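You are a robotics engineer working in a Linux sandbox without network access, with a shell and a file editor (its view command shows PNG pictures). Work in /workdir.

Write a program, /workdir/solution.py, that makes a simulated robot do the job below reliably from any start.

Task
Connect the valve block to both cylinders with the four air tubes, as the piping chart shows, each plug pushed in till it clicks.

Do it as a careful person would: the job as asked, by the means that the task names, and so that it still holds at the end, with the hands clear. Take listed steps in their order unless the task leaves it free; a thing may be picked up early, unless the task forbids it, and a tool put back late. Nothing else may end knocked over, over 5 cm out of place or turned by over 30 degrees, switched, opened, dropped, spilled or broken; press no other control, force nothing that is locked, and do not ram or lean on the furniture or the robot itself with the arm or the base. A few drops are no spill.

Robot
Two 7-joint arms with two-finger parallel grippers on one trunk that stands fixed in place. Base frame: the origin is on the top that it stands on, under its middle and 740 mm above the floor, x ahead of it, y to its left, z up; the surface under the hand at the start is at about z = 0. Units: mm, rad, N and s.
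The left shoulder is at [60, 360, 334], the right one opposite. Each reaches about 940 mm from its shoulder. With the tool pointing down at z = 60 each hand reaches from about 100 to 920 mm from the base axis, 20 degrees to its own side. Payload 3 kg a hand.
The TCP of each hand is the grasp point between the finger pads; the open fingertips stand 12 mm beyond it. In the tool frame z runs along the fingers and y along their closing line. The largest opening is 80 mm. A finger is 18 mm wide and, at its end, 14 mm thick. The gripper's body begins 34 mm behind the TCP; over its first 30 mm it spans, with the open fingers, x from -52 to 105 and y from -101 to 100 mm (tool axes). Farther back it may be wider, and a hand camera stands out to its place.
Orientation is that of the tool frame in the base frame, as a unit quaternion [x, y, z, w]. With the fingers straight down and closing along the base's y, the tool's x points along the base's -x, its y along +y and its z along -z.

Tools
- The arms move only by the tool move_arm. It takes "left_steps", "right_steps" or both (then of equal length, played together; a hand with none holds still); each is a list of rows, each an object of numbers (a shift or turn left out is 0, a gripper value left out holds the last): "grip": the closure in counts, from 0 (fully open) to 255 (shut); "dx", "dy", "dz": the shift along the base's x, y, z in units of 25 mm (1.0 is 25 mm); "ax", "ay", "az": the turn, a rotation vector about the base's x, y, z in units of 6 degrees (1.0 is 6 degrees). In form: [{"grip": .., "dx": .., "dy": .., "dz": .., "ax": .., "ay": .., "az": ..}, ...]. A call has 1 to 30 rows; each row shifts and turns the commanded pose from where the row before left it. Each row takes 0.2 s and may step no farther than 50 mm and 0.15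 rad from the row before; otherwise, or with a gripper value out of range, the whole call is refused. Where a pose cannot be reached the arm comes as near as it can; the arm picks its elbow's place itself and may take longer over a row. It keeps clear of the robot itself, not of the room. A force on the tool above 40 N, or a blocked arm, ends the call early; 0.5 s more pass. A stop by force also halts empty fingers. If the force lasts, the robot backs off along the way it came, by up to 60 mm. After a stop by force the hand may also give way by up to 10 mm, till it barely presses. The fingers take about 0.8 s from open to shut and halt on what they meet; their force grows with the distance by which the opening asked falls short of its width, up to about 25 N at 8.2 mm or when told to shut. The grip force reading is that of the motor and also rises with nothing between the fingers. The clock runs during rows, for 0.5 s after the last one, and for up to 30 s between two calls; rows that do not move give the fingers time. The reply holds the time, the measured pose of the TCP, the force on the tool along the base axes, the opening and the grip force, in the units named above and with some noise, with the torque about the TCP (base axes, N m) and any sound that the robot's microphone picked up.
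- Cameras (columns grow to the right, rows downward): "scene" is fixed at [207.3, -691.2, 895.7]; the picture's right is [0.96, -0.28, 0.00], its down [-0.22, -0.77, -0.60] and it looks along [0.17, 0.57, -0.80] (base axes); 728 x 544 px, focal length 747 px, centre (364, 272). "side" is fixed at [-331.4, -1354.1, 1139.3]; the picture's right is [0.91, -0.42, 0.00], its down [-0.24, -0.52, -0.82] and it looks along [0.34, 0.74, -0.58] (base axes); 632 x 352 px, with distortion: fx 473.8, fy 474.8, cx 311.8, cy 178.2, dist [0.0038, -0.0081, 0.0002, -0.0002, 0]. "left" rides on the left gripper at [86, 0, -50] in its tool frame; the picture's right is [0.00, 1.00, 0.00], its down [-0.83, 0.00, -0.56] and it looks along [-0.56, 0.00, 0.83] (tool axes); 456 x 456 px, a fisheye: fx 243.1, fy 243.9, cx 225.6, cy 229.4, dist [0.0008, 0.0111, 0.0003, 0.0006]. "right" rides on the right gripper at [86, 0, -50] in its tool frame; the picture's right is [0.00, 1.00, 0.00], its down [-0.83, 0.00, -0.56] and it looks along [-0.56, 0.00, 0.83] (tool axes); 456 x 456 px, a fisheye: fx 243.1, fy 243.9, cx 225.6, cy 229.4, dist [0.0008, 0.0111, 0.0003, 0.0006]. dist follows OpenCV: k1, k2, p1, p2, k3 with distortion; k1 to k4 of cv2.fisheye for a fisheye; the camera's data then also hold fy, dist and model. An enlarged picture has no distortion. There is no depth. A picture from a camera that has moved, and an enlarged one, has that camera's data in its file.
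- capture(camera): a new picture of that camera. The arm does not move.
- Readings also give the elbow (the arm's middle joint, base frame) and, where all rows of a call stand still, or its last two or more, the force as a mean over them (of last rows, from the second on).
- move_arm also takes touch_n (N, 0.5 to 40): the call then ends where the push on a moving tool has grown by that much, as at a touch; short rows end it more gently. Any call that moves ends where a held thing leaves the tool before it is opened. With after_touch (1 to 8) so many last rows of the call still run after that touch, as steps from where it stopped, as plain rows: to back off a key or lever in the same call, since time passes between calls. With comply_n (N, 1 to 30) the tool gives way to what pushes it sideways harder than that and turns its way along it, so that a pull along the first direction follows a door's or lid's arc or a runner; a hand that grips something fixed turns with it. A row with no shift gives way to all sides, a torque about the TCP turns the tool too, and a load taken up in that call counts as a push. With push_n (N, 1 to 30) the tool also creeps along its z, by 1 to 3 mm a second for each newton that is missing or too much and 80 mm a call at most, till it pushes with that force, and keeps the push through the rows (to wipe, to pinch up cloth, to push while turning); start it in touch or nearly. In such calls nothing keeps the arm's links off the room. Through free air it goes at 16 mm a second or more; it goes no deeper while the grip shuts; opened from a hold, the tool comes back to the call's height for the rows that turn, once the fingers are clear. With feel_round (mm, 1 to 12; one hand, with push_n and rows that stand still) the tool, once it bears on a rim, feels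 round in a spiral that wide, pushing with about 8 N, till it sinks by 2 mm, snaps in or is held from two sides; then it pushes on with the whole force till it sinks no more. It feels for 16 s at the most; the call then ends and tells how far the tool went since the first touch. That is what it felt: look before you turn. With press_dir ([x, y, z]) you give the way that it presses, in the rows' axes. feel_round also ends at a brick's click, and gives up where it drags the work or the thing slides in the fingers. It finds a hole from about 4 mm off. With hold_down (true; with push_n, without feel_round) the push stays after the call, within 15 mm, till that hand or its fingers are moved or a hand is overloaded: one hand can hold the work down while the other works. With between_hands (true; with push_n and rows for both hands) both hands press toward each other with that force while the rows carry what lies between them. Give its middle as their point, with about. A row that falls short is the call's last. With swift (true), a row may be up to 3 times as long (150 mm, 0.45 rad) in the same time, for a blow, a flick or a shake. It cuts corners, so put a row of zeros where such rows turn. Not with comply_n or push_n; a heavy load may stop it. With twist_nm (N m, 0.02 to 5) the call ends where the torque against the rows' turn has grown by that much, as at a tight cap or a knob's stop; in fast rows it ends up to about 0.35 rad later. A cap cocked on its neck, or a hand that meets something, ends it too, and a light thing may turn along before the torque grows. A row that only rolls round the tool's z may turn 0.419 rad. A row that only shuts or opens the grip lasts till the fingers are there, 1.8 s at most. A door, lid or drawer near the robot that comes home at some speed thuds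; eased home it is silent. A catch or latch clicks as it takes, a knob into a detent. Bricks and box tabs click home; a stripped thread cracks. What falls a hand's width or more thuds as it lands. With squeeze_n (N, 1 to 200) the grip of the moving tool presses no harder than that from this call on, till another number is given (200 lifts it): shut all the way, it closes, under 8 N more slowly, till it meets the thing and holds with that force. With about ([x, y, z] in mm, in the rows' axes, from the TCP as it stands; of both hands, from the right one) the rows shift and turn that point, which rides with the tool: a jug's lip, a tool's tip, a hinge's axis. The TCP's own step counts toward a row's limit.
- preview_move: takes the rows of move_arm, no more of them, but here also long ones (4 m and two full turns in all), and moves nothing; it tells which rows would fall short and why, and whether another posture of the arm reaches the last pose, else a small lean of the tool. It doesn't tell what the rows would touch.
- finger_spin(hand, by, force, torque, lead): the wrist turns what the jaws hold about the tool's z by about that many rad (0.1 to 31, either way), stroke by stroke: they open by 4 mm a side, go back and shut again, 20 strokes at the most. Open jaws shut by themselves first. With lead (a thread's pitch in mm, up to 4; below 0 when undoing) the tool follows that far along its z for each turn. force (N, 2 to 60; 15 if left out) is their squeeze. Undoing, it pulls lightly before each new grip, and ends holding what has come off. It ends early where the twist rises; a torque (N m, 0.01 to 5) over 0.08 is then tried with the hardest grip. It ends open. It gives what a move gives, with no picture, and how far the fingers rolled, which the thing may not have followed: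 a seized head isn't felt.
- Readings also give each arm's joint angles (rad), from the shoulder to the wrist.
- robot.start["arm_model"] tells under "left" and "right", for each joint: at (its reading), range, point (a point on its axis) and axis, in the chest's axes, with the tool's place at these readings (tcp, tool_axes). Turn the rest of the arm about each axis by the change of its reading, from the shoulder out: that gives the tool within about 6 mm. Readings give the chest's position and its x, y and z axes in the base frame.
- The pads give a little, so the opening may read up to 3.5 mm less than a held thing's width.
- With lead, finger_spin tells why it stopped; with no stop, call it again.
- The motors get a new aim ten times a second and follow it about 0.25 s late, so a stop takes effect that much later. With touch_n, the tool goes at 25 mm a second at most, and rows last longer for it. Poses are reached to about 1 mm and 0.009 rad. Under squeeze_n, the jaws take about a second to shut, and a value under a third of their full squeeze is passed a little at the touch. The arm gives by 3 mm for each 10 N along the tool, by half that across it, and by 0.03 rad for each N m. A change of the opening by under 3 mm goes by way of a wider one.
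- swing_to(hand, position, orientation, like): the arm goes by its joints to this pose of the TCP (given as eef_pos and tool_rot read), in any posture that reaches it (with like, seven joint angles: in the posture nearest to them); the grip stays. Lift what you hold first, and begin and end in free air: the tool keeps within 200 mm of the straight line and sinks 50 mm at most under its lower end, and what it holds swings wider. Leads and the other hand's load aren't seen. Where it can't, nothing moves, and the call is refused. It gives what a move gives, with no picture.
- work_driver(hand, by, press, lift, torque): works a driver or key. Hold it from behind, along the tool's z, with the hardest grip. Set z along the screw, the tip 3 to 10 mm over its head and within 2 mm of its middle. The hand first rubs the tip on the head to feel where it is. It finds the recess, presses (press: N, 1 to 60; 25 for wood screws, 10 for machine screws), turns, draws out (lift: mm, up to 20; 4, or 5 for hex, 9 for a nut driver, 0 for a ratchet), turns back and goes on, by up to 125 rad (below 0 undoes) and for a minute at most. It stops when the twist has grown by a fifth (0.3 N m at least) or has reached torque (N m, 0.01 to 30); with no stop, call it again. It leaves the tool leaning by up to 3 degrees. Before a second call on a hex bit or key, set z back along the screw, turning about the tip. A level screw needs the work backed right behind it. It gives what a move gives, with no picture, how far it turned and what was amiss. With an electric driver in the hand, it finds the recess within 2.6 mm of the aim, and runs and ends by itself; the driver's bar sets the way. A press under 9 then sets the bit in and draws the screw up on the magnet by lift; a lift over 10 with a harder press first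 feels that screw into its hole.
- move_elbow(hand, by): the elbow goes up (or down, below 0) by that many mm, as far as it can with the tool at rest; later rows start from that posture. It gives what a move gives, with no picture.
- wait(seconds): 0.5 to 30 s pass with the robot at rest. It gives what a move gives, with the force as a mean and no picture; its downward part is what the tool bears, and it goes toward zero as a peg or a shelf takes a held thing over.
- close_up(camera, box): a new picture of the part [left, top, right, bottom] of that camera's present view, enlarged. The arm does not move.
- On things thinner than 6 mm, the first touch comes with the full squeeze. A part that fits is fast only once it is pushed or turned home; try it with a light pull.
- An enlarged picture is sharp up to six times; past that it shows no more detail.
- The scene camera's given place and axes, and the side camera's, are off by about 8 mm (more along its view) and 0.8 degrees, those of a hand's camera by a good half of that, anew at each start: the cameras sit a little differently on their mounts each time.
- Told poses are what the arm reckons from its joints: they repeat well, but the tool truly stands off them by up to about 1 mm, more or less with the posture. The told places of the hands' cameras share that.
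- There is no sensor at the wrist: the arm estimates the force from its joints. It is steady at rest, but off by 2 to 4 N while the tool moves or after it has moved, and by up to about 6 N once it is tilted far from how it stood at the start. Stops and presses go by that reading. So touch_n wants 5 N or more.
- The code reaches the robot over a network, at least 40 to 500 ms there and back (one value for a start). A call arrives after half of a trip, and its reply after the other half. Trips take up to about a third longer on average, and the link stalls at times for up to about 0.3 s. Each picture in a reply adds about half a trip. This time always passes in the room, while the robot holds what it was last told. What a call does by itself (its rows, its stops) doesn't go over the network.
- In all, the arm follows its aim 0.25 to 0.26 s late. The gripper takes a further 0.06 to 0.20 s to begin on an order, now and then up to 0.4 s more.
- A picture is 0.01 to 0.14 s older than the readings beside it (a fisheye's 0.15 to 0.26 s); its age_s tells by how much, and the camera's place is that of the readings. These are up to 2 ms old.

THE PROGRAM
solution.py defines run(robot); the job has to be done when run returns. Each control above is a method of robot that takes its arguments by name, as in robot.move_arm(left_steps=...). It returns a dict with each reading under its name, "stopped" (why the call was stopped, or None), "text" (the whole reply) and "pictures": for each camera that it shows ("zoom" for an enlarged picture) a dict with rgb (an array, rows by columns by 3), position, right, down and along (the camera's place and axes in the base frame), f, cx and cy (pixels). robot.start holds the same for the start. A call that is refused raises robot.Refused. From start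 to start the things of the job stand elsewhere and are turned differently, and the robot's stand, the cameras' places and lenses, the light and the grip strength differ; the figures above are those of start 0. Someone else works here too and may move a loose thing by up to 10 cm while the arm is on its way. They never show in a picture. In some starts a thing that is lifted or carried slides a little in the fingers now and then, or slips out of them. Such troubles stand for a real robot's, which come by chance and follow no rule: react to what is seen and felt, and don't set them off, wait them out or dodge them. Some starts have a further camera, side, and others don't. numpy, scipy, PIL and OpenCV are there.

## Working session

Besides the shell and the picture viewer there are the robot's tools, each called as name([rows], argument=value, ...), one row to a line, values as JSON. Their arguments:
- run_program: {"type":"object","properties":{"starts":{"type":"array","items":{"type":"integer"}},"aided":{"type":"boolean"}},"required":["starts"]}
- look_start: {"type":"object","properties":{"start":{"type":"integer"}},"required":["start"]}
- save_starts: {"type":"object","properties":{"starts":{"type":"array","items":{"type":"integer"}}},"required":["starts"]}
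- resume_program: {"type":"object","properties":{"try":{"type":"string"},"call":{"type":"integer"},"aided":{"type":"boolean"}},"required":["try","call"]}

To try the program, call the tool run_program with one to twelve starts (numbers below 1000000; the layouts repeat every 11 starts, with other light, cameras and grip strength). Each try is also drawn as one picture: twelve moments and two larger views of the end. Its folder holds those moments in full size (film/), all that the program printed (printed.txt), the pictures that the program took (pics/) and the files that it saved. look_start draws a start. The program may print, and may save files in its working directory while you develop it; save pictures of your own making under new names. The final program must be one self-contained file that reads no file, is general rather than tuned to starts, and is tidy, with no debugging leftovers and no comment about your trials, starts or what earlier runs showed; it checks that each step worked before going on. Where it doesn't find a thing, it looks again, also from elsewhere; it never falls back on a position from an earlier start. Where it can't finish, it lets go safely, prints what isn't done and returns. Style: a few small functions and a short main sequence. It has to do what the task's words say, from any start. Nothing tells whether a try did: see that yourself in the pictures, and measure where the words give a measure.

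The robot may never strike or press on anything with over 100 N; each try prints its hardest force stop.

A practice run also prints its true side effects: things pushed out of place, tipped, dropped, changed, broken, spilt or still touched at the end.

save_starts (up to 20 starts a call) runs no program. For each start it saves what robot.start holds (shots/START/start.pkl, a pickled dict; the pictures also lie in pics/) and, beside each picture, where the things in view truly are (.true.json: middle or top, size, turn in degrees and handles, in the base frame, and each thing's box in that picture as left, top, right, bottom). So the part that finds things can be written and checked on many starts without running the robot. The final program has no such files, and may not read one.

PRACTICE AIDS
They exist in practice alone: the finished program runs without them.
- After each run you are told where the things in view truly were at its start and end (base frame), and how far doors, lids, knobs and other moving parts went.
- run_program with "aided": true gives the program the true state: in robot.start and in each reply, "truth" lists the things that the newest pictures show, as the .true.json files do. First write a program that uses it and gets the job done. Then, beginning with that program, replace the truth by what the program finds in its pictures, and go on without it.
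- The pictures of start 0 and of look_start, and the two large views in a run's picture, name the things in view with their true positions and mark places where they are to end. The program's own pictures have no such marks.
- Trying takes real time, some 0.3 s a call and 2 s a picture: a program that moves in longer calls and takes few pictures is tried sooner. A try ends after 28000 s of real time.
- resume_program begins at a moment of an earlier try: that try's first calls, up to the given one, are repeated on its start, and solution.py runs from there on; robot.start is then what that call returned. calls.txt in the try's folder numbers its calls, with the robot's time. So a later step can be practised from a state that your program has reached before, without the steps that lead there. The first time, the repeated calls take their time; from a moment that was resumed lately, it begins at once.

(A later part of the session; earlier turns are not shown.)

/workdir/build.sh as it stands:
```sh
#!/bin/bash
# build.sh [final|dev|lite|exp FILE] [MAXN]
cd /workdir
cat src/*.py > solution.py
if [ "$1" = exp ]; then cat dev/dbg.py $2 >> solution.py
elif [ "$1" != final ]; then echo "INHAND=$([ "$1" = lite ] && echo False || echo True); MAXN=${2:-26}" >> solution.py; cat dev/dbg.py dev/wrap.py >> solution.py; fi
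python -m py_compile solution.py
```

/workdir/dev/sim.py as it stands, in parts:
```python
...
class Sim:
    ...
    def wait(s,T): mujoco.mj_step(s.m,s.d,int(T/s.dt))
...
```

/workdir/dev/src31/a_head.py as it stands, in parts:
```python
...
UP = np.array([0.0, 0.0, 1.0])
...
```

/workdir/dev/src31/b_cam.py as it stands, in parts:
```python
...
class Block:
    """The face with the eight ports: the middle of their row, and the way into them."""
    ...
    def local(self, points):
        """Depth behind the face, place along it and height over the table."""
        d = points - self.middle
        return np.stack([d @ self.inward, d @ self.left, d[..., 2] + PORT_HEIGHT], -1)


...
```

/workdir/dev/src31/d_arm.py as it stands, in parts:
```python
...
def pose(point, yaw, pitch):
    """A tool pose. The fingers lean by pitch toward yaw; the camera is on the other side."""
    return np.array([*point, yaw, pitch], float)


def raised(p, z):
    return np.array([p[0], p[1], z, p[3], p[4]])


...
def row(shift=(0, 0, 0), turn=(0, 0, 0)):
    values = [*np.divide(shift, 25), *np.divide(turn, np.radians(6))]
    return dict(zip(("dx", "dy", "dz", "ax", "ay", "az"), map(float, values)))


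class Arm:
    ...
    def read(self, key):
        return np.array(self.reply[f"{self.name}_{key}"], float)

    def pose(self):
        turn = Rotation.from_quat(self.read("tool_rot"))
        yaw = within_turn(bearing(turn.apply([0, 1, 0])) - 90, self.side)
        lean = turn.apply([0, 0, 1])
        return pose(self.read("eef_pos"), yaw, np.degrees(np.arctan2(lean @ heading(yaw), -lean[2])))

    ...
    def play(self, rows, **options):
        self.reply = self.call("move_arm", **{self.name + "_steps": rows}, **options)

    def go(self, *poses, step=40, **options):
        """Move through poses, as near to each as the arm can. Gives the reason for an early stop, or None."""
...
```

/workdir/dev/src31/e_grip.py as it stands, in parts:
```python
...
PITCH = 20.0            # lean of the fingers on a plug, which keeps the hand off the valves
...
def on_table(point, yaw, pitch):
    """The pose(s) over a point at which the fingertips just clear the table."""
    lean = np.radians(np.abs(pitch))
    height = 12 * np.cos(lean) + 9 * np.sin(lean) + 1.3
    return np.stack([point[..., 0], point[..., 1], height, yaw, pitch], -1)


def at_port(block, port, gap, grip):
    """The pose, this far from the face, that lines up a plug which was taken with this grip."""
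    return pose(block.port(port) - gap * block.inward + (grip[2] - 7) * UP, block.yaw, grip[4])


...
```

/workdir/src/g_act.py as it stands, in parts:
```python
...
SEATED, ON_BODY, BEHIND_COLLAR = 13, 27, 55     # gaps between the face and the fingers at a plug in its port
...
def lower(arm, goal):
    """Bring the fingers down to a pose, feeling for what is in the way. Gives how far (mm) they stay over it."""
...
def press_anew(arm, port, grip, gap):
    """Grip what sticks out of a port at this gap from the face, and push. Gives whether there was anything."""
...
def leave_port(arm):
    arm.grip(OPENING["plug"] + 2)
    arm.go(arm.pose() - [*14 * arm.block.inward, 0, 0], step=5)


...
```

```bash
cd /workdir && grep block runs/031_start3005/log.txt; tail -4 runs/031_start3005/calls.txt; grep -n "7[2-4][0-9]\.[0-9] s" runs/031_start3005/calls.txt | cut -d: -f2 | tr '\n' ';'; grep -v " #[0-9]" runs/026_start5/log.txt | grep "press\|START\|FINISH" | cut -c1-150; ls dev; cat dev/dbg.py | head -30
```

```text
  25.2 block right [325.5 -39.4  44.1  -0.3]
  49.1 block left [323.4 -41.   45.1  -0.2]
452 1028.4 s close_up
453 1028.5 s close_up
454 1028.6 s close_up
455 1038.5 s move_arm
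312 723.8 s move_arm;313 727.3 s move_arm;314 728.5 s move_arm;315 730.3 s move_arm;316 731.3 s move_arm;317 735.6 s move_arm;318 737.2 s move_arm;319 738.6 s move_arm;320 740.2 s move_arm;321 742.2 s move_arm;322 747.1 s swing_to;323 747.2 s close_up;324 747.3 s close_up;325 747.4 s close_up; 325.2    START 3 c0.0 plug 0 [204, -205, 16, -80, 20] SI -> (183,51,71)
 372.1      press SI False [-28.2  -0.1  52.8] [-2.   1.7 -1.2]
 380.6         move_arm heard snap stop row 3 (left hand): it sank and bears again, or is held from two sides; the commanded pose [ 303.8 -235.1   54.
 422.9    FINISH 3 c0.0 plug 0 [210, 49, 16, 68, 20] 1B ->
 453.4      press 1B True [-17.5  -0.6  53.3] [-15.9  -3.2   1.5]
 478.7    START 2 c0.2 plug 0 [126, -175, 16, -81, 20] SO -> (168,123,75)
 518.9      press SO True [-20.1  -1.5  55.4] [-17.2   1.6   2. ]
 546.7    FINISH 3 c0.0 plug 0 [170, 118, 16, 75, 20] 1A ->
 575.1      press 1A True [-17.1  -0.5  52.2] [-8.5 -1.1 -2.7]
 645.1    START 3 c0.0 plug 0 [80, -208, 16, -95, 20] 2B -> (138,183,84)
 691.1      press 2B False [-34.8  -0.7  53.6] [-2.   0.5 -1.4]
 695.7         move_arm heard snap stop row 3 (left hand): it sank and bears again, or is held from two sides; the commanded pose [ 307.3 -101.2   58.
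 722.8    FINISH 3 c0.0 plug 0 [124, 183, 16, 92, 20] CI ->
 752.9      press CI True [-20.   -0.1  54.7] [-18.8  -5.9   6.3]
 827.6    START 3 c0.0 plug 0 [66, -160, 16, -114, 20] 2A -> (86,207,98)
 869.7      press 2A True [-22.1  -1.7  54.7] [ 4.4 -0.9  0.3]
 896.3    FINISH 3 c0.0 plug 0 [69, 214, 16, 105, 20] CO ->
 928.6      press CO True [-17.5  -0.4  54.4] [-11.4  -1.3   0.3]
base.py
cal.pkl
cam.py
dbg.py
e1.py
e10.py
e11.py
e12.py
e13.py
e14.py
e15.py
e16.py
e17.py
e18.py
e19.py
e2.py
e3.py
e4.py
e5.py
e6.py
e7.py
e8.py
e9.py
episode.py
fk.py
reach.pkl
scan.pkl
sim.py
src22
src23
src26
src27
src31
src_old
t_cal.py
t_chart.py
t_col.py
t_collar.py
t_fit.py
t_fling.py
t_ik.py
t_map.py
t_plan.py
t_reach.py
t_scan.py
t_seat.py
t_sim1.py
t_sim2.py
t_slides.py
t_stack.py
t_state.py
vo.py
wrap.py
def draw_map(views,table,tubes,extra=(),sc=1.0):
    G=table.points; im=np.zeros(G.shape,np.float32); best=np.zeros(G.shape[:2])
    for v in views:
        rgb,ins=v.sample(G); m=ins>best; im[m]=rgb[m]; best[m]=ins[m]
    im=np.ascontiguousarray(np.clip(im*(150/max(60,np.median(im[best>0].mean(-1))))**0.7,0,255).astype(np.uint8)[::-1,::-1,::-1])
    H,W=im.shape[:2]
    if sc!=1: im=cv2.resize(im,None,fx=sc,fy=sc,interpolation=cv2.INTER_CUBIC)
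    def px(p):
        q=np.asarray(p,float)[...,:2]-table.low
        return np.round(np.stack([(W-0.5-q[...,1])*sc-0.5,(H-0.5-q[...,0])*sc-0.5],-1)).astype(np.int32)
    cols=[(0,255,255),(0,255,0),(255,0,255),(0,0,255)]
    for k,t in enumerate(tubes):
        cv2.polylines(im,[px(table.eye.onto(t.points,table.z))],False,cols[k%4],1)
        for e in t.ends:
            if e:
                r=table.eye.onto(e.rear,table.z)
                u,n=heading(e.yaw),heading(e.yaw+90)
                cv2.polylines(im,[px(np.array([r-9*n,r+9*n,r+9*n+32*u,r+48*u,r-9*n+32*u]))],True,cols[k%4],1)
                cv2.putText(im,'%.2f'%e.score,tuple(int(a) for a in px(r)+[0,-12]),0,0.4,cols[k%4],1)
    for poly in extra: cv2.polylines(im,[px(np.array(poly))],False,(255,255,255),1)
    return im
```

```bash
cd /workdir && cat > dev/e20.py <<'E'
def run(robot):
    np.set_printoptions(precision=1,suppress=True,linewidth=200)
    arm=Arm(robot,1); arm.block=Block([323.4,-41.,45.1,-0.2]); port="STOPPER OUT"
    def show(tag):
        r=robot.capture(camera='left')
        T=[t for t in r.get('truth') or [] if 'plug' in t['name'] and abs(t['centre'][1]+164)<12 and t['centre'][0]>280]
        print(tag,arm.block.local(arm.pose()[:3]),arm.read('ft_force'),arm.read('opening'),repr(arm.sounds),T); arm.sounds=''
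    grip=on_table(0*UP,0,PITCH)
    seat=at_port(arm.block,port,ON_BODY,grip)
    show('start')
    arm.go(raised(seat,130)); arm.grip(22); lower(arm,seat); show('over')
    arm.grip(0); show('gripped')
    for k in range(2):
        arm.go(arm.pose()-[1,0,0,0,0],step=1); arm.play([row()]*3); show('pull%d'%k)
    arm.grip(24); show('open')
    press_anew(arm,port,grip,BEHIND_COLLAR); show('behind')
    arm.grip(24); show('open')
    leave_port(arm); arm.go(raised(arm.pose(),130)); show('left')
    robot.wait(seconds=10); show('later')
    lower(arm,seat); arm.grip(0); show('gripped')
    for k in range(8):
        arm.go(arm.pose()-[1,0,0,0,0],step=1); arm.play([row()]*3); show('pull%d'%k)
E
./build.sh exp dev/e20.py; tail -8 v/ep_r.txt
```

```text
r 111 L1 ok 14 rrkrkvSFSFSFSF 123s cpu 9
r 112 L2 ok 12 rrkrSFSFSFSF 106s cpu 6
r 113 L3 ok 14 rrrvSFSFuvrSFSF 83s cpu 6
r 114 L4 ok 38 rrkrkSFxxxxxxxxxxxxvkrxxxr!SvFrSrxvrFSF 196s cpu 28
r 115 L5 ok 14 vrkrrSFrSFSFSF 81s cpu 9
r 116 L6 ok 18 rkrkrrSvFrSFvSFrSF 150s cpu 13
r 117 L7 ok 12 r!SFkSFrrSFSF 100s cpu 4
r 118 L8 ok 13 rrkrSFrSFSFSF 108s cpu 6
```

resume_program(try="031_start3005", call=321, aided=true)

```text
start 3005: the program ran to its end; ended at 804 s after 57 calls; force stops 0; side effects: air tube b is still touched; picture: runs/032_start3005/film.png
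truly, at the start (base frame, mm): blue air tube middle [145.0, -24.0, 7.0]; blue tube plug middle [195.0, 176.0, 7.0], turned -155.0 degrees; blue tube plug middle [58.0, -210.0, 7.0], turned 52.0 degrees; black air tube middle [125.0, 21.0, 4.0]; black tube plug middle [98.0, 226.0, 7.0], turned -96.0 degrees; black tube plug middle [153.0, -184.0, 7.0], turned -90.0 degrees; blue air tube middle [293.0, 8.0, 4.0]; blue tube plug middle [285.0, 215.0, 7.0], turned -85.0 degrees; blue tube plug middle [292.0, -199.0, 7.0], turned -68.0 degrees; black air tube middle [234.0, -82.0, 4.0]; black tube plug middle [273.0, 122.0, 7.0], turned -98.0 degrees; black tube plug middle [188.0, -283.0, 7.0], turned -81.0 degrees; piping chart middle [533.0, 9.0, 133.0], turned -89.0 degrees; leaflet middle [529.0, -445.0, 133.0], turned -90.0 degrees; fuse carton middle [500.0, 310.0, 23.0], turned -85.0 degrees; shim carton middle [595.0, 315.0, 23.0], turned -93.0 degrees
truly, at the end (base frame, mm): blue air tube middle [111.0, 30.0, 6.0]; blue tube plug middle [117.0, 237.0, 7.0], turned -114.0 degrees; blue tube plug middle [105.0, -177.0, 7.0], turned 92.0 degrees; black air tube middle [219.0, -127.0, 32.0]; black tube plug middle [317.0, -20.0, 45.0], turned 97.0 degrees; black tube plug middle [317.0, -236.0, 45.0], turned -70.0 degrees; blue air tube middle [183.0, -58.0, 23.0]; blue tube plug middle [179.0, 129.0, 8.0], turned -15.0 degrees; blue tube plug middle [315.0, -164.0, 45.0], turned -92.0 degrees; black air tube middle [99.0, -11.0, 7.0]; black tube plug middle [57.0, 193.0, 7.0], turned 12.0 degrees; black tube plug middle [141.0, -213.0, 7.0], turned -172.0 degrees; new filter element middle [240.0, -345.0, 16.0], turned -90.0 degrees; piping chart middle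 [533.0, 9.0, 133.0], turned -89.0 degrees; clamping ring middle [200.0, -450.0, 68.0], turned -90.0 degrees; bowl guard middle [200.0, -450.0, 97.0], turned -90.0 degrees
 plug', 'centre': [317.0, -165.0, 45.0], 'size': [14.0, 16.0, 48.0], 'yaw': -116.0, 'tilt': 91, 'foot_top_z': [37.0, 52.0]}]
open [ -53.6 -124.9   53.9] [-0.6 -1.   0. ] 24.1 '' [{'name': 'blue tube plug', 'centre': [317.0, -164.0, 45.0], 'size': [14.0, 16.0, 48.0], 'yaw': -109.0, 'tilt': 91, 'foot_top_z': [37.0, 52.0]}]
left [ -60.6 -124.   129.3] [-1.4 -2.5 -1.1] 24.1 '' [{'name': 'blue tube plug', 'centre': [317.0, -164.0, 45.0], 'size': [14.0, 16.0, 48.0], 'yaw': -109.0, 'tilt': 91, 'foot_top_z': [37.0, 52.0]}]
later [ -60.6 -124.   129.3] [-1.4 -2.5 -1.1] 24.1 '' [{'name': 'blue tube plug', 'centre': [317.0, -164.0, 45.0], 'size': [14.0, 16.0, 48.0], 'yaw': -109.0, 'tilt': 91, 'foot_top_z': [37.0, 52.0]}]
gripped [ -27.4 -123.9   54.4] [0.8 0.6 1. ] 13.4 '' [{'name': 'blue tube plug', 'centre': [317.0, -165.0, 45.0], 'size': [14.0, 16.0, 48.0], 'yaw': -96.0, 'tilt': 91, 'foot_top_z': [37.0, 53.0]}]
pull0 [ -27.4 -124.1   54.3] [2.9 0.3 1.4] 13.4 '' [{'name': 'blue tube plug', 'centre': [317.0, -165.0, 45.0], 'size': [14.0, 16.0, 48.0], 'yaw': -97.0, 'tilt': 91, 'foot_top_z': [36.0, 53.0]}]
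pull1 [ -27.5 -123.5   54.3] [ 5.8 -1.5  0.1] 13.2 '' [{'name': 'blue tube plug', 'centre': [317.0, -164.0, 45.0], 'size': [14.0, 16.0, 48.0], 'yaw': -100.0, 'tilt': 92, 'foot_top_z': [36.0, 53.0]}]
pull2 [ -27.5 -123.6   54.5] [ 6.1  0.  -1. ] 13.2 '' [{'name': 'blue tube plug', 'centre': [317.0, -164.0, 45.0], 'size': [14.0, 16.0, 48.0], 'yaw': -97.0, 'tilt': 91, 'foot_top_z': [36.0, 53.0]}]
pull3 [ -27.6 -123.5   54.2] [ 8.4 -0.5  0.8] 13.2 '' [{'name': 'blue tube plug', 'centre': [317.0, -164.0, 44.0], 'size': [14.0, 16.0, 48.0], 'yaw': -100.0, 'tilt': 92, 'foot_top_z': [36.0, 53.0]}]
pull4 [ -28.2 -122.6   54.5] [ 8.7 -0.6 -0.2] 13.2 '' [{'name': 'blue tube plug', 'centre': [316.0, -164.0, 44.0], 'size': [14.0, 16.0, 48.0], 'yaw': -98.0, 'tilt': 92, 'foot_top_z': [35.0, 54.0]}]
pull5 [ -29.  -122.6   54.3] [ 9.9 -0.6  0.1] 13.0 '' [{'name': 'blue tube plug', 'centre': [316.0, -164.0, 44.0], 'size': [14.0, 16.0, 48.0], 'yaw': -98.0, 'tilt': 92, 'foot_top_z': [35.0, 54.0]}]
pull6 [ -29.  -122.6   54.3] [ 9.7 -0.5  0.2] 13.0 '' [{'name': 'blue tube plug', 'centre': [316.0, -164.0, 44.0], 'size': [14.0, 16.0, 48.0], 'yaw': -98.0, 'tilt': 92, 'foot_top_z': [35.0, 54.0]}]
pull7 [ -31.  -123.3   54.4] [10.3 -0.5 -0.7] 12.6 '' [{'name': 'blue tube plug', 'centre': [315.0, -164.0, 45.0], 'size': [14.0, 16.0, 48.0], 'yaw': -92.0, 'tilt': 91, 'foot_top_z': [35.0, 55.0]}]
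```

```bash
cd /workdir && cut -c1-190 runs/032_start3005/printed.txt | sed "s/{'name': 'blue tube plug', //; s/'size': \[14.0, 16.0, 48.0\], //"; ps aux | grep episode | head
```

```text
start [-113.7   40.6  320. ] [ 2.9 -1.  -0.8] 24.6 '' ['centre': [315.0, -164.0, 45.0], 'yaw': -72.0, 'tilt': 90, 'foot_top_z': [38.0, 
over [ -27.7 -124.3   53.4] [-0.9 -2.1  0. ] 22.5 '' ['centre': [315.0, -164.0, 45.0], 'yaw': -72.0, 'tilt': 90, 'foot_top_z': [38.0, 5
gripped [ -27.4 -123.8   53.2] [-0.3  0.9 -0.7] 14.7 '' ['centre': [315.0, -164.0, 45.0], 'yaw': -95.0, 'tilt': 90, 'foot_top_z': [38.0
pull0 [ -27.4 -123.8   53.2] [ 0.1  1.2 -0.6] 14.7 '' ['centre': [315.0, -164.0, 45.0], 'yaw': -95.0, 'tilt': 90, 'foot_top_z': [38.0, 
pull1 [ -27.5 -124.    53. ] [2.3 1.4 0. ] 14.7 '' ['centre': [315.0, -165.0, 45.0], 'yaw': -99.0, 'tilt': 90, 'foot_top_z': [38.0, 52.
open [ -29.1 -124.6   53.3] [-0.6 -1.7 -0.4] 24.6 '' ['centre': [315.0, -164.0, 45.0], 'yaw': -101.0, 'tilt': 90, 'foot_top_z': [38.0, 
behind [ -51.2 -125.4   53.6] [-10.    0.4   0.8] 5.2 '' ['centre': [317.0, -165.0, 45.0], 'yaw': -116.0, 'tilt': 91, 'foot_top_z': [37
open [ -53.6 -124.9   53.9] [-0.6 -1.   0. ] 24.1 '' ['centre': [317.0, -164.0, 45.0], 'yaw': -109.0, 'tilt': 91, 'foot_top_z': [37.0, 
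left [ -60.6 -124.   129.3] [-1.4 -2.5 -1.1] 24.1 '' ['centre': [317.0, -164.0, 45.0], 'yaw': -109.0, 'tilt': 91, 'foot_top_z': [37.0, 
later [ -60.6 -124.   129.3] [-1.4 -2.5 -1.1] 24.1 '' ['centre': [317.0, -164.0, 45.0], 'yaw': -109.0, 'tilt': 91, 'foot_top_z': [37.0,
gripped [ -27.4 -123.9   54.4] [0.8 0.6 1. ] 13.4 '' ['centre': [317.0, -165.0, 45.0], 'yaw': -96.0, 'tilt': 91, 'foot_top_z': [37.0, 5
pull0 [ -27.4 -124.1   54.3] [2.9 0.3 1.4] 13.4 '' ['centre': [317.0, -165.0, 45.0], 'yaw': -97.0, 'tilt': 91, 'foot_top_z': [36.0, 53.
pull1 [ -27.5 -123.5   54.3] [ 5.8 -1.5  0.1] 13.2 '' ['centre': [317.0, -164.0, 45.0], 'yaw': -100.0, 'tilt': 92, 'foot_top_z': [36.0,
pull2 [ -27.5 -123.6   54.5] [ 6.1  0.  -1. ] 13.2 '' ['centre': [317.0, -164.0, 45.0], 'yaw': -97.0, 'tilt': 91, 'foot_top_z': [36.0, 
pull3 [ -27.6 -123.5   54.2] [ 8.4 -0.5  0.8] 13.2 '' ['centre': [317.0, -164.0, 44.0], 'yaw': -100.0, 'tilt': 92, 'foot_top_z': [36.0,
pull4 [ -28.2 -122.6   54.5] [ 8.7 -0.6 -0.2] 13.2 '' ['centre': [316.0, -164.0, 44.0], 'yaw': -98.0, 'tilt': 92, 'foot_top_z': [35.0, 
pull5 [ -29.  -122.6   54.3] [ 9.9 -0.6  0.1] 13.0 '' ['centre': [316.0, -164.0, 44.0], 'yaw': -98.0, 'tilt': 92, 'foot_top_z': [35.0, 
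pull6 [ -29.  -122.6   54.3] [ 9.7 -0.5  0.2] 13.0 '' ['centre': [316.0, -164.0, 44.0], 'yaw': -98.0, 'tilt': 92, 'foot_top_z': [35.0, 
pull7 [ -31.  -123.3   54.4] [10.3 -0.5 -0.7] 12.6 '' ['centre': [315.0, -164.0, 45.0], 'yaw': -92.0, 'tilt': 91, 'foot_top_z': [35.0, 
agent     9028  0.0  0.0   4320  2696 ?        S    20:25   0:00 grep episode
```

```bash
cd /workdir && grep -n " #\|START\|RELAY\|SLIDE" runs/031_start10019/log.txt | sed -n 17,40p | cut -c1-210; cat dev/t_state.py; cat mont.py | head -20
```

```text
25: 492.7 #9 l  blu (109,-190,-101) - | blu (159,-199,-88) (127,141,114) | bla (104,196,107) (130,-162,-100) | bla (168,39,81) SI
26: 509.2    SLIDE 3 c2.1 shove -4 [156, 72, 16, 2, -38]  -> (205,41,75)
28: 525.6 #10 r  blu (110,-190,-100) (127,143,114) | blu (160,-199,-87) - | bla (132,-162,-102) (104,197,106) | bla (201,37,68) SI
31: 565.7 #11 r  blu (110,-189,-100) - | blu (127,143,114) (160,-199,-87) | bla (132,-162,-102) (103,198,106) | bla 1B SI
32: 565.7    RELAY 2 c2.7 plug 0 [101, 209, 16, 107, 20]  -> (200,196,71) (80,-156,-108)
37: 600.4 #12 r  blu (109,-192,-95) - | blu (160,-199,-88) - | bla 1B SI | bla (101,200,102) (129,-163,-95)
38: 619.6    START 0 c8.8 plug 0 [108, -204, 16, -95, 20] SO -> (195,123,67)
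42: 644.7 #13 l  blu (137,171,96) (159,-199,-87) | blu (120,177,93) (108,-192,-95) | bla 1B SI | bla (128,-164,-90) (99,201,97)
43: 644.7    START 1 c10.3 plug 0 [107, -204, 16, -96, 20] SO -> (194,123,67)
47: 678.2 #14 l  blu (159,-199,-87) (137,171,95) | bla SI 1B | bla (128,-165,-91) (99,198,98) | blu (108,-193,-97) (120,176,93)
48: 678.2    RELAY 3 c9.1 tube 2 [110, -178, 16, -97, 20]  -> (80,-196,-90) (80,176,90)
52: 712.7 #15 l  blu (138,171,95) (159,-199,-87) | blu (120,177,94) (108,-192,-95) | bla SI 1B | bla (96,203,91) (128,-165,-90)
53: 712.7    RELAY 1 c10.0 tube 6 [114, -144, 13, -97, 0]  -> (80,-196,-90) (80,176,90)
57: 747.0 #16 l  blu (137,171,95) (159,-199,-87) | blu (120,177,93) (108,-192,-96) | bla SI 1B | bla (128,-163,-92) (96,203,92)
58: 747.0    START 0 c10.1 plug 0 [160, -211, 16, -87, 20] SO -> (181,123,70)
60: 808.6 #17 l  blu (119,177,94) (107,-192,-95) | bla 1B SI | bla (128,-164,-92) (99,202,98) | blu (171,122,71) SO
63: 861.1 #18 r  blu (109,-192,-96) (120,177,95) | bla SI 1B | bla (97,203,93) (130,-163,-94) | blu SO 1A
64: 879.1    START 2 c10.1 plug 0 [130, -175, 16, -94, 20] 2B -> (182,187,70)
69: 903.9 #19 l  blu (120,177,93) (108,-192,-95) | bla 1B SI | blu 1A SO | bla (128,-164,-91) (97,203,93)
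70: 903.9    RELAY 3 c9.9 tube 2 [129, -149, 16, -92, 20]  -> (60,-196,-111) (194,150,68)
74: 937.8 #20 l  bla 1B SI | blu SO 1A | bla (97,202,95) (128,-164,-92) | blu (108,-192,-96) (119,177,94)
75: 954.2    SLIDE 3 c1.7 shove 8 [117, 113, 16, 2, -38]  -> (107,-193,-106) (193,180,83)
76: 971.2 #21 r  bla 1B SI | blu 1A SO | bla (135,-159,-99) (100,202,100) | blu (107,-178,-98) (208,179,74)
77: 971.2    RELAY 3 c1.3 plug 0 [212, 191, 16, 74, 20]  -> (60,196,93) (80,-175,-86)
"""python dev/t_state.py RUN_DIR N [TOP]: step costs for a state of a real run"""
import pickle,sys,glob,os
exec(''.join(open(f).read() for f in sorted(glob.glob(os.environ.get('SRC','src')+'/[a-f]*.py'))))
np.set_printoptions(precision=0,suppress=True,linewidth=160)
def load(rd,n):
    d=pickle.load(open('runs/%s/m%02d.pkl'%(rd,n),'rb')); block=Block(d['block'])
    table=Map([View(p,d['mount']) for p in d['pics']],block,6,(-60,-500),(block.middle[0]+30,380))
    pile=tuple((c,Tube([e and End(e[0],e[1],port=e[2]) for e in E],P)) for c,E,P in d['pile'])
    return d,block,table,pile
def ends(t): return [e and (e.port or (*e.rear[:2].round().astype(int).tolist(),int(e.yaw))) for e in t.ends]
def line(P,pile,s):
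    a=s.pile[s.place if SLIDING[s.hold] else -1][1]; g=P.holds(pile[s.place][1])[0][s.hold]
    return ' '.join(map(str,('%.1f'%s.cost,s.place,KIND[s.hold],STEPS[s.hold],g,'own %.1f all %.1f m %d'%(P.holds(pile[s.place][1])[1][s.hold],P.costs(pile,s.place)[s.hold],reach_margin(g)),ends(a),P.progress(s.pile)-P.progress(pile))))
if __name__=='__main__':
    d,block,table,pile=load(sys.argv[1],int(sys.argv[2])); P=Planner(table,block,d['setbacks'])
    for c,t in pile: print(c,ends(t),'astray'*int(P.astray(t)>0))
    for s in sorted(P.steps(pile,0),key=lambda s:s.cost)[:int(sys.argv[3]) if sys.argv[3:] else 12]:
        print(line(P,pile,s))
        nxt=sorted(P.steps(s.pile,1),key=lambda s:s.cost)[:1]
        for t in nxt: print('        then',line(P,s.pile,t))
    s=P.search(pile); print('best',s and line(P,pile,s))
import sys,cv2,numpy as np
out=sys.argv[1]; cols=int(sys.argv[2]); sc=float(sys.argv[3]); fs=sys.argv[4:]
ims=[]
for f in fs:
    i=cv2.imread(f)
    if i is None: print('missing',f); continue
    if i.shape[0]==i.shape[1]==456: i=cv2.rotate(i,cv2.ROTATE_180)
    i=cv2.resize(i,None,fx=sc,fy=sc,interpolation=cv2.INTER_CUBIC if sc>1 else cv2.INTER_AREA)
    cv2.putText(i,f.split('/')[-1][:-4],(4,14),0,0.5,(0,255,255),1); ims.append(i)
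H=max(i.shape[0] for i in ims);W=max(i.shape[1] for i in ims)
rows=(len(ims)+cols-1)//cols
M=np.zeros((rows*H,cols*W,3),np.uint8)
for k,i in enumerate(ims): M[k//cols*H:k//cols*H+i.shape[0],k%cols*W:k%cols*W+i.shape[1]]=i
cv2.imwrite(out,M)
```

```bash
cd /workdir && python mont.py v/s.png 2 0.9 runs/031_start10019/m12.jpg runs/031_start10019/m14.jpg runs/031_start10019/m18.jpg runs/031_start10019/m20.jpg; python dev/t_state.py 031_start10019 13 10; python dev/t_state.py 031_start10019 18 10
```

```text
blue [(138, 171, 96), (159, -199, -87)] 
blue [(120, 177, 93), (108, -193, -95)] 
black ['STOPPER IN', '1B'] 
black [(128, -165, -90), (99, 202, 97)] 
1.5 0 shove 5 [134. 132.  16.   2. -38.] own 0.0 all 0.2 m 38 [(195, 175, 87), (160, -199, -95)] 0
        then 4.8 0 tube 6 [193. 126.  13.  87.   0.] own 0.1 all 2.4 m 79 [(60, 196, 93), (80, -175, -86)] 0
1.5 0 shove 3 [133. 148.  16.   2. -38.] own 0.0 all 0.2 m 25 [(197, 175, 86), (160, -199, -95)] 0
        then 4.8 0 tube 6 [195. 126.  13.  87.   0.] own 0.1 all 2.4 m 79 [(60, 196, 93), (80, -175, -86)] 0
1.6 0 shove 8 [137. 108.  16.   2. -38.] own 0.0 all 0.2 m 59 [(193, 175, 87), (160, -199, -95)] 0
        then 4.8 0 tube 6 [191. 126.  13.  88.   0.] own 0.1 all 2.4 m 78 [(60, 196, 93), (80, -175, -86)] 0
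2.5 1 shove 8 [117. 113.  16.   2. -38.] own 0.0 all 0.4 m 44 [(195, 181, 82), (107, -193, -107)] -2
        then 8.5 1 plug 0 [ 103. -204.   16. -108.   20.] own 0.0 all 7.1 m 39 [(80, -196, -90), (80, 176, 90)] 2
2.5 1 shove 5 [115. 138.  16.   2. -38.] own 0.0 all 0.5 m 22 [(196, 181, 82), (107, -193, -108)] -2
        then 8.5 1 plug 0 [ 103. -204.   16. -108.   20.] own 0.0 all 7.0 m 39 [(80, -196, -90), (80, 176, 90)] 2
2.6 0 shove 11 [139.  84.  16.   2. -38.] own 0.7 all 0.9 m 81 [(187, 174, 88), (160, -199, -94)] 0
        then 4.8 0 tube 6 [185. 126.  13.  89.   0.] own 0.1 all 2.4 m 75 [(60, 196, 93), (80, -175, -86)] 0
2.6 1 shove 3 [114. 154.  16.   2. -38.] own 0.2 all 0.6 m 9 [(197, 181, 82), (107, -193, -108)] -2
        then 8.5 1 plug 0 [ 103. -204.   16. -108.   20.] own 0.0 all 7.0 m 39 [(80, -196, -90), (80, 176, 90)] 2
2.9 0 shove 14 [142.  59.  16.   2. -38.] own 0.7 all 0.9 m 75 [(178, 174, 89), (160, -199, -93)] 0
        then 4.8 0 tube 6 [178. 125.  13.  90.   0.] own 0.1 all 2.4 m 72 [(60, 196, 93), (80, -175, -86)] 0
3.0 3 shove 8 [ 99. 139.  16.   2. -38.] own 0.1 all 0.2 m 12 [(128, -166, -104), (192, 207, 80)] -3
        then 9.7 1 plug 0 [ 103. -204.   16. -108.   20.] own 0.0 all 8.3 m 39 [(80, -196, -90), (80, 176, 90)] 1
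3.1 3 shove 11 [101. 115.  16.   2. -38.] own 0.0 all 0.0 m 35 [(128, -166, -103), (184, 207, 81)] -3
        then 9.6 1 plug 0 [ 103. -204.   16. -108.   20.] own 0.0 all 8.2 m 39 [(80, -196, -90), (80, 176, 90)] 1
best 10.3 1 plug 0 [ 107. -204.   16.  -96.   20.] own 1.5 all 9.8 m 37 [(195, 123, 67), 'STOPPER OUT'] 5
blue [(109, -192, -96), (121, 177, 95)] 
black ['1B', 'STOPPER IN'] 
black [(98, 204, 93), (131, -163, -94)] 
blue ['1A', 'STOPPER OUT'] 
1.6 0 shove 5 [117. 137.  16.   2. -38.] own 0.0 all 0.3 m 24 [(109, -194, -107), (197, 181, 83)] -1
        then 4.3 0 plug 0 [198. 192.  16.  83.  20.] own 0.0 all 3.1 m 43 [(60, 196, 93), (80, -175, -86)] 1
2.0 0 shove 3 [115. 153.  16.   2. -38.] own 0.2 all 0.7 m 10 [(109, -194, -107), (198, 181, 82)] -1
        then 4.3 0 plug 0 [199. 192.  16.  83.  20.] own 0.0 all 3.1 m 43 [(60, 196, 93), (80, -175, -86)] 1
2.0 0 shove 8 [118. 113.  16.   2. -38.] own 0.0 all 0.6 m 45 [(109, -194, -107), (195, 180, 83)] -1
        then 4.2 0 plug 0 [196. 192.  16.  83.  20.] own 0.0 all 3.0 m 43 [(60, 196, 93), (80, -175, -86)] 1
2.3 2 shove 8 [ 99. 141.  16.   2. -38.] own 0.2 all 0.2 m 12 [(192, 209, 78), (131, -165, -103)] -2
        then 10.9 0 plug 0 [198. 192.  16.  83.  20.] own 0.0 all 9.6 m 43 [(60, 196, 93), (80, -175, -86)] 2
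2.4 2 shove 11 [101. 116.  16.   2. -38.] own 0.0 all 0.0 m 34 [(184, 208, 80), (131, -165, -102)] -2
        then 10.6 0 plug 0 [196. 192.  16.  83.  20.] own 0.0 all 9.4 m 43 [(60, 196, 93), (80, -175, -86)] 2
2.7 2 shove 14 [104.  92.  16.   2. -38.] own 0.0 all 0.0 m 57 [(177, 208, 81), (131, -165, -101)] -2
        then 9.9 0 tube 2 [189. 164.  16.  84.  20.] own 0.0 all 8.5 m 69 [(80, 196, 90), (80, -176, -90)] 2
3.8 0 shove 11 [119.  88.  16.   2. -38.] own 0.0 all 2.1 m 67 [(109, -194, -106), (190, 180, 84)] -1
        then 4.0 0 plug 0 [192. 192.  16.  84.  20.] own 0.0 all 2.7 m 43 [(60, 196, 93), (80, -175, -86)] 1
3.9 0 shove 5 [ 105. -153.   16.   -2.  -38.] own 0.3 all 0.4 m 4 [(196, -197, -82), (121, 178, 107)] -2
        then 11.3 2 tube 2 [102. 189.  16. 107.  20.] own 0.0 all 9.7 m 53 [(80, 196, 90), (80, -176, -90)] 1
4.8 2 shove 1 [ 117. -157.   16.   -2.  -38.] own 0.2 all 2.0 m 9 [(97, 205, 103), (201, -167, -79)] 0
        then 12.0 2 tube 2 [102. 189.  16. 107.  20.] own 0.0 all 9.7 m 53 [(80, 196, 90), (80, -176, -90)] 0
4.9 0 shove 14 [121.  64.  16.   2. -38.] own 0.0 all 2.3 m 58 [(109, -194, -105), (183, 180, 85)] -1
        then 7.0 0 tube 2 [182. 164.  16.  85.  20.] own 0.0 all 5.7 m 70 [(80, 196, 90), (80, -176, -90)] 1
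best 10.1 2 plug 0 [ 130. -175.   16.  -94.   20.] own 0.0 all 10.0 m 65 [(182, 188, 70), '2B'] 5
```

View /workdir/v/s.png

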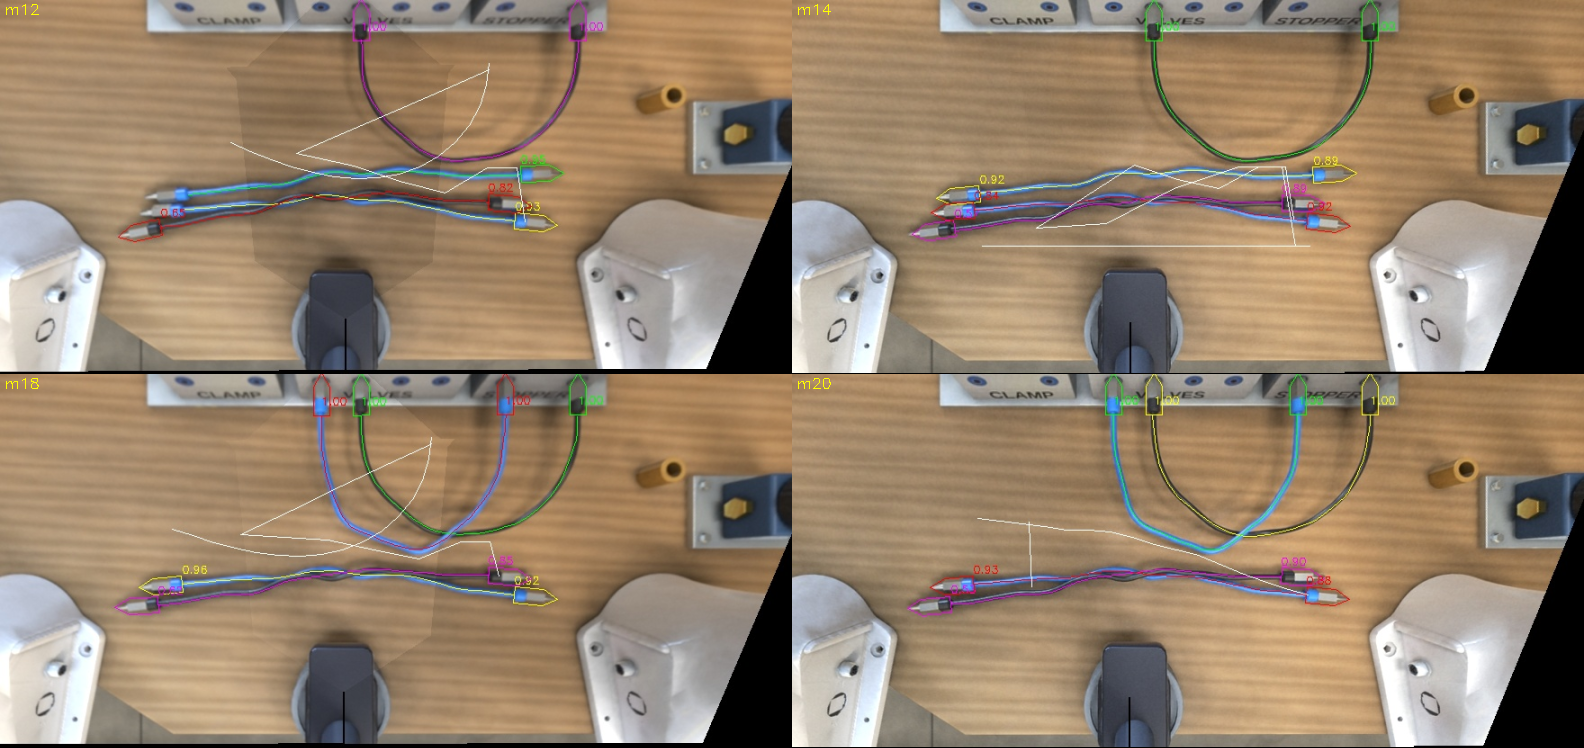

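```bash
cd /workdir && cat dev/t_chart.py | head -40; ls v | grep -i chart; cat ep.sh; sed -n 1,200p dev/episode.py
```

```text
import json,glob,pickle,sys
exec(''.join(open(f).read() for f in sorted(glob.glob('src/[ab]*.py'))))
ims=[]
for s in sys.argv[1:]:
    st=pickle.load(open('shots/%s/start.pkl'%s,'rb'))
    T=[t for c in ('scene','left','right') for t in json.load(open('shots/%s/pics/000_%s.true.json'%(s,c)))['things'] if 'chart' in t['name']]
    t=T[0] if T else dict(centre=[535,-90,133],yaw=-90); c=np.array(t['centre']); r=heading(t['yaw']); f=heading(t['yaw']+90)
    u,v=np.meshgrid(np.arange(-230,230,1.0),np.arange(170,-170,-1.0))
    P=c+u[...,None]*r+v[...,None]*(0.55*f+0.835*UP)
    best=None
    for name,p in st['pictures'].items():
        V=View(p); rgb,ins=V.sample(P); uv=V.pixel(P[[50,50,-50,-50],[50,-50,-50,50]]).astype(np.float32)
        a=cv2.contourArea(uv)*(ins>0).mean()**3
        if best is None or a>best[0]: best=a,rgb,name
    im=np.ascontiguousarray(np.clip(best[1]*230/np.percentile(best[1],90),0,255).astype(np.uint8)[...,::-1]); cv2.putText(im,'%s L%d %s'%(s,int(s)%11,best[2]),(4,16),0,0.6,(0,0,255),2); ims.append(im)
while len(ims)%4: ims.append(0*ims[0])
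cv2.imwrite('v/charts.png',np.vstack([np.hstack(ims[i:i+4]) for i in range(0,len(ims),4)]))
charts.png
#!/bin/bash
# ep.sh TAG 'SETTINGS' seeds...
cd /workdir; T=$1; S=$2; shift 2; rm -rf /tmp/src_$T; cp -r src /tmp/src_$T
printf '%s\n' "$@" | SRC=/tmp/src_$T OMP_NUM_THREADS=1 OPENBLAS_NUM_THREADS=1 xargs -P ${NP:-2} -n 1 python dev/episode.py $T "$S" 2>&1 | tee v/ep_$T.txt
"""Whole jobs on my own tube model: python dev/episode.py TAG 'SETTINGS' SEED..."""
import pickle,sys,time,glob,os
SRC=os.environ.get('SRC','src')
exec(''.join(open(f).read() for f in sorted(glob.glob(SRC+'/[a-f]*.py'))))
sys.path.insert(0,'dev'); from sim import Sim,N
np.set_printoptions(precision=0,suppress=True,linewidth=160)
ORDER='true'; VERB=0; RANDOM=0; CAP=30; TOP=12; HOLDS=0
tag=sys.argv[1]; exec(sys.argv[2])
def layout(i):
    f='v/lay%d.pkl'%i
    if not os.path.exists(f):
        rd='runs/011_start0' if i==0 else 'runs/012_start%d'%i
        cal=pickle.load(open('dev/cal.pkl','rb')); block=Block(cal[i,'l'][0])
        views=[View(pickle.load(open(rd+'/l_z%d.pkl'%k,'rb'))['pic'],cal[i,'l'][1]) for k in range(3)]
        table=Map(views,block,6,(-60,-500),(350,380))
        T=[(c,t.points) for c in ('blue','black') for t in find_tubes(table,block,c,[])]
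        table.eye=None; table.layers={k:table.layers[k].astype(np.float32) for k in ('brass','filled')}; del table.points
        pickle.dump((table.__dict__,block.pose,T),open(f,'wb'))
    d,b,T=pickle.load(open(f,'rb')); table=Map.__new__(Map); table.__dict__=d
    return table,Block(b),T
def observe(S,block,t):
    ends=[]
    for e in (0,1):
        p,y,_=S.end(t,e); port=S.ports[t][e]
        ends.append(End(block.collar(port),block.yaw,port=port) if port else End(p*[1,1,0]+7*UP,y))
    return Tube(ends,S.points(t).copy())
def above(S,a,b):
    A,B=S.points(a),S.points(b); f=lambda P:np.stack([np.interp(np.linspace(0,N,120),np.arange(N+1),c) for c in P.T],-1)
    A,B=f(A),f(B); D=cdist(A[:,:2],B[:,:2]); i,j=np.unravel_index(D.argmin(),D.shape)
    return 0 if D.min()>4 else np.sign(A[i,2]-B[j,2])
def draw(S,cols,block,move,text):
    im=np.full((210,400,3),(120,165,205),np.uint8); px=lambda P:np.round(np.stack([180-np.asarray(P)[...,1]*.45,170-np.asarray(P)[...,0]*.45],-1)).astype(np.int32)
    cv2.rectangle(im,px([385,block.middle[1]+250]),px([325,block.middle[1]-250]),(170,170,170),-1)
    for c,r in (((0,0),47),((40,360),85),((40,-360),85),((240,block.middle[1]-305),13)): cv2.circle(im,px(c),int(r*.45),(230,230,230),-1)
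    segs=[(P[k:k+2,2].mean(),P[k:k+2],t,2) for t in range(4) for P in [S.points(t)] for k in range(N)]
    segs+=[(p[2],np.array([p+3*heading(y),p+36*heading(y)]),t,5) for t in range(4) for e in (0,1) for p,y,_ in [S.end(t,e)]]
    for z,P,t,w in sorted(segs,key=lambda s:s[0]): cv2.polylines(im,[px(P)],False,[(255,120,0),(255,190,90),(0,0,0),(80,60,80)][t],w,cv2.LINE_AA)
    if move: cv2.circle(im,px(move.grip),5,(0,0,255),1); cv2.circle(im,px(move.way[-1]),4,(0,160,0),1)
    cv2.putText(im,text,(3,205),0,0.45,(0,0,0),1); return im
def episode(seed):
    rng=np.random.default_rng(seed); table,block,T=layout(seed%11); cols=[c for c,_ in T]
    mu=rng.uniform(.4,.8); S=Sim(4,mid=block.middle[1],mu=mu,mut=mu); brass=np.array([240,block.middle[1]-305])
    for t in range(4): S.put(t,[(-900-30*t,-186),(-900-30*t,186)])
    order=list(rng.permutation(4))
    for t in order:
        P=T[t][1]
        while RANDOM:
            c=np.array([rng.uniform(50,305),rng.uniform(-110,95)+block.middle[1]*.5,0]); P=c+np.outer(SHARE-.5,heading(90+rng.normal(0,13)))*372
            Q=laid(P,(0,0)).balls[:,:2]
            if Q[:,0].max()<312 and Q[:,0].min()>0 and cdist(Q,[(0,0)]).min()>52 and cdist(Q,[(40,360),(40,-360)]).min()>100 and cdist(Q,[brass]).min()>30: break
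        S.put(t,P,z=22); S.wait(0.5)
    known=list(order) if ORDER=='true' else list(rng.permutation(4))
    setbacks=[]; ims=[]; hist=''; events=[]; t0=time.time(); done=False; cpu=0; states=[]
    for n in range(CAP):
        if ORDER=='true' or (ORDER=='colour' and n==0):
            wins={a:sum(above(S,a,b) for b in range(4) if b!=a and (ORDER=='true' or cols[a]!=cols[b])) for a in range(4)}
            for _ in range(3):
              for a,b in itertools.combinations(list(known),2):
                if (ORDER=='true' or cols[a]!=cols[b]) and known.index(a)<known.index(b) and above(S,a,b)>0: known.remove(a); known.insert(known.index(b)+1,a)
        if ORDER=='none': known=sorted(rng.permutation(4),key=lambda t:sum(map(bool,S.ports[t])))
        pile=tuple((cols[t],observe(S,block,t)) for t in known)
        if all(len(t.ports)==2 for _,t in pile): done=True; break
        states.append(([(c,[(e.rear,e.yaw,e.port) for e in t.ends],t.points) for c,t in pile],list(setbacks))); pickle.dump(states,open('/tmp/st_%s_%d.pkl'%(tag,seed),'wb'))
        move=None
        for _ in range(6):
            P=Planner(table,block,setbacks); c0=time.process_time(); step=P.search(pile); cpu+=time.process_time()-c0
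            if not step: break
            move=P.move(pile,step); after=step.pile[step.place if SLIDING[step.hold] else -1][1]
            if reach_margin(move.grip)>-4: break
            hist+='u'
            setbacks.append((move.grip,NEVER)); move=None
        if not move: events.append('stuck'); break
        t=known[step.place]; tube=pile[step.place][1]
        kind='F' if len(after.ports)==2 else 'S' if move.port else 'k' if move.kind=='rake' else 'v' if move.kind=='shove' else 'b' if tube.ports else 'r'
        ims.append(draw(S,cols,block,move,'%d %s c%.1f %s %s'%(n,kind,step.cost,move.kind,'-> %d,%d'%(after.ends[0].rear[0],after.ends[1].rear[0]))))
        before=[S.points(k).copy() for k in range(4)]; S.film=[]
        if kind in 'kv':
            S.rake(move.grip,move.way[0])
        else:
            balls=np.concatenate([o.balls for _,o in pile if o is not tube and len(o.ports)<2]+[np.array([[9e3,0,0,0,0]])])
            if finger_room(np.array([move.kind]),move.grip[None],balls).min()<rng.normal(-1,1.5):
                hist+='x'; setbacks.append((move.grip,1.5)); continue
            way=[w.copy() for w in move.way]
            if kind in 'rS':
                off=rng.normal(-12 if kind=='S' else 15 if after.ends[1].rear[0]<180 else 0,15)
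                for w,k in zip(way[7:],[1,1,1,1,1,1,.7,.45,.2]): w[0]+=off*k
            S.grab(t,move.grip); S.go(*way[:-1]); S.go(way[-1],step=5)
            if move.port: S.go(at_port(block,move.port,21.5,move.grip),step=3)
            S.release(move.port); known.remove(t); known.append(t)
        hist+=kind; setbacks.append((move.grip,0.7))
        far=max(np.linalg.norm(S.points(k)-before[k],axis=1).max() for k in range(4) if k!=t)
        if far>90 and kind not in 'kv': hist+='!'
        pts=np.array([p for _,ps in S.film for p in ps]).reshape(-1,3); pts=pts[pts[:,2]<45]
        if cdist(pts[:,:2],[brass]).min()<14: events.append('brass@%d'%n)
        if min(S.points(k)[:,0].min() for k in range(4))<-60: events.append('edge@%d'%n)
        if not np.isfinite(S.d.qpos).all() or S.d.qpos[2]>0.9: events.append('nan'); break
    ims.append(draw(S,cols,block,None,'end'))
    while len(ims)%5: ims.append(0*ims[0])
    cv2.imwrite('v/E%s_%d.png'%(tag,seed),np.vstack([np.hstack(ims[j:j+5]) for j in range(0,len(ims),5)]))
    print(tag,seed,'L%d'%(seed%11),'ok' if done else 'FAIL',n,hist,*events[:3],'%.0fs cpu %.0f'%(time.time()-t0,cpu),flush=True)
def show(seed,n):
    table,block,T=layout(seed%11); st,sb=pickle.load(open('/tmp/st_%s_%d.pkl'%(tag,seed),'rb'))[n]
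    pile=tuple((c,Tube([End(r,y,port=p) for r,y,p in E],P)) for c,E,P in st); P=Planner(table,block,sb)
    for c,t in pile: print(c,[e.port or (*e.rear[:2].round().astype(int).tolist(),int(e.yaw)) for e in t.ends],'astray'*int(P.astray(t)>0))
    for s in sorted(P.steps(pile,0),key=lambda s:s.cost)[:TOP]:
        a=s.pile[s.place if SLIDING[s.hold] else -1][1]; g=P.holds(pile[s.place][1])[0][s.hold]
        print('%.1f'%s.cost,s.place,KIND[s.hold],STEPS[s.hold],g,'own %.1f all %.1f m %d'%(P.holds(pile[s.place][1])[1][s.hold],P.costs(pile,s.place)[s.hold],reach_margin(g)),[e.port or e.rear[:2].round().astype(int).tolist() for e in a.ends],P.progress(s.pile)-P.progress(pile))
    for pl in P.due(pile):
        g,own=P.holds(pile[pl][1]); c=P.costs(pile,pl)+NEVER*SLIDING
        for h in np.dstack(np.unravel_index(np.argsort(c,axis=None),c.shape))[0][:HOLDS]:
            h=tuple(h); print('   hold',pl,KIND[h],STEPS[h],g[h],'own %.1f all %.1f m %d'%(own[h],c[h],reach_margin(g[h])))
        for s in sorted(P.carries(pile,pl,P.costs(pile,pl)),key=lambda s:s.cost)[:HOLDS]: print('   carry %.1f'%s.cost,STEPS[s.hold],g[s.hold],[e.port or e.rear[:2].round().astype(int).tolist() for e in s.pile[-1][1].ends],P.progress(s.pile)-P.progress(pile))
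    s=P.search(pile); print('best',s and (s.cost,s.place,KIND[s.hold]))
for s in sys.argv[3:]: show(*map(int,s.split(':'))) if ':' in s else episode(int(s))
```

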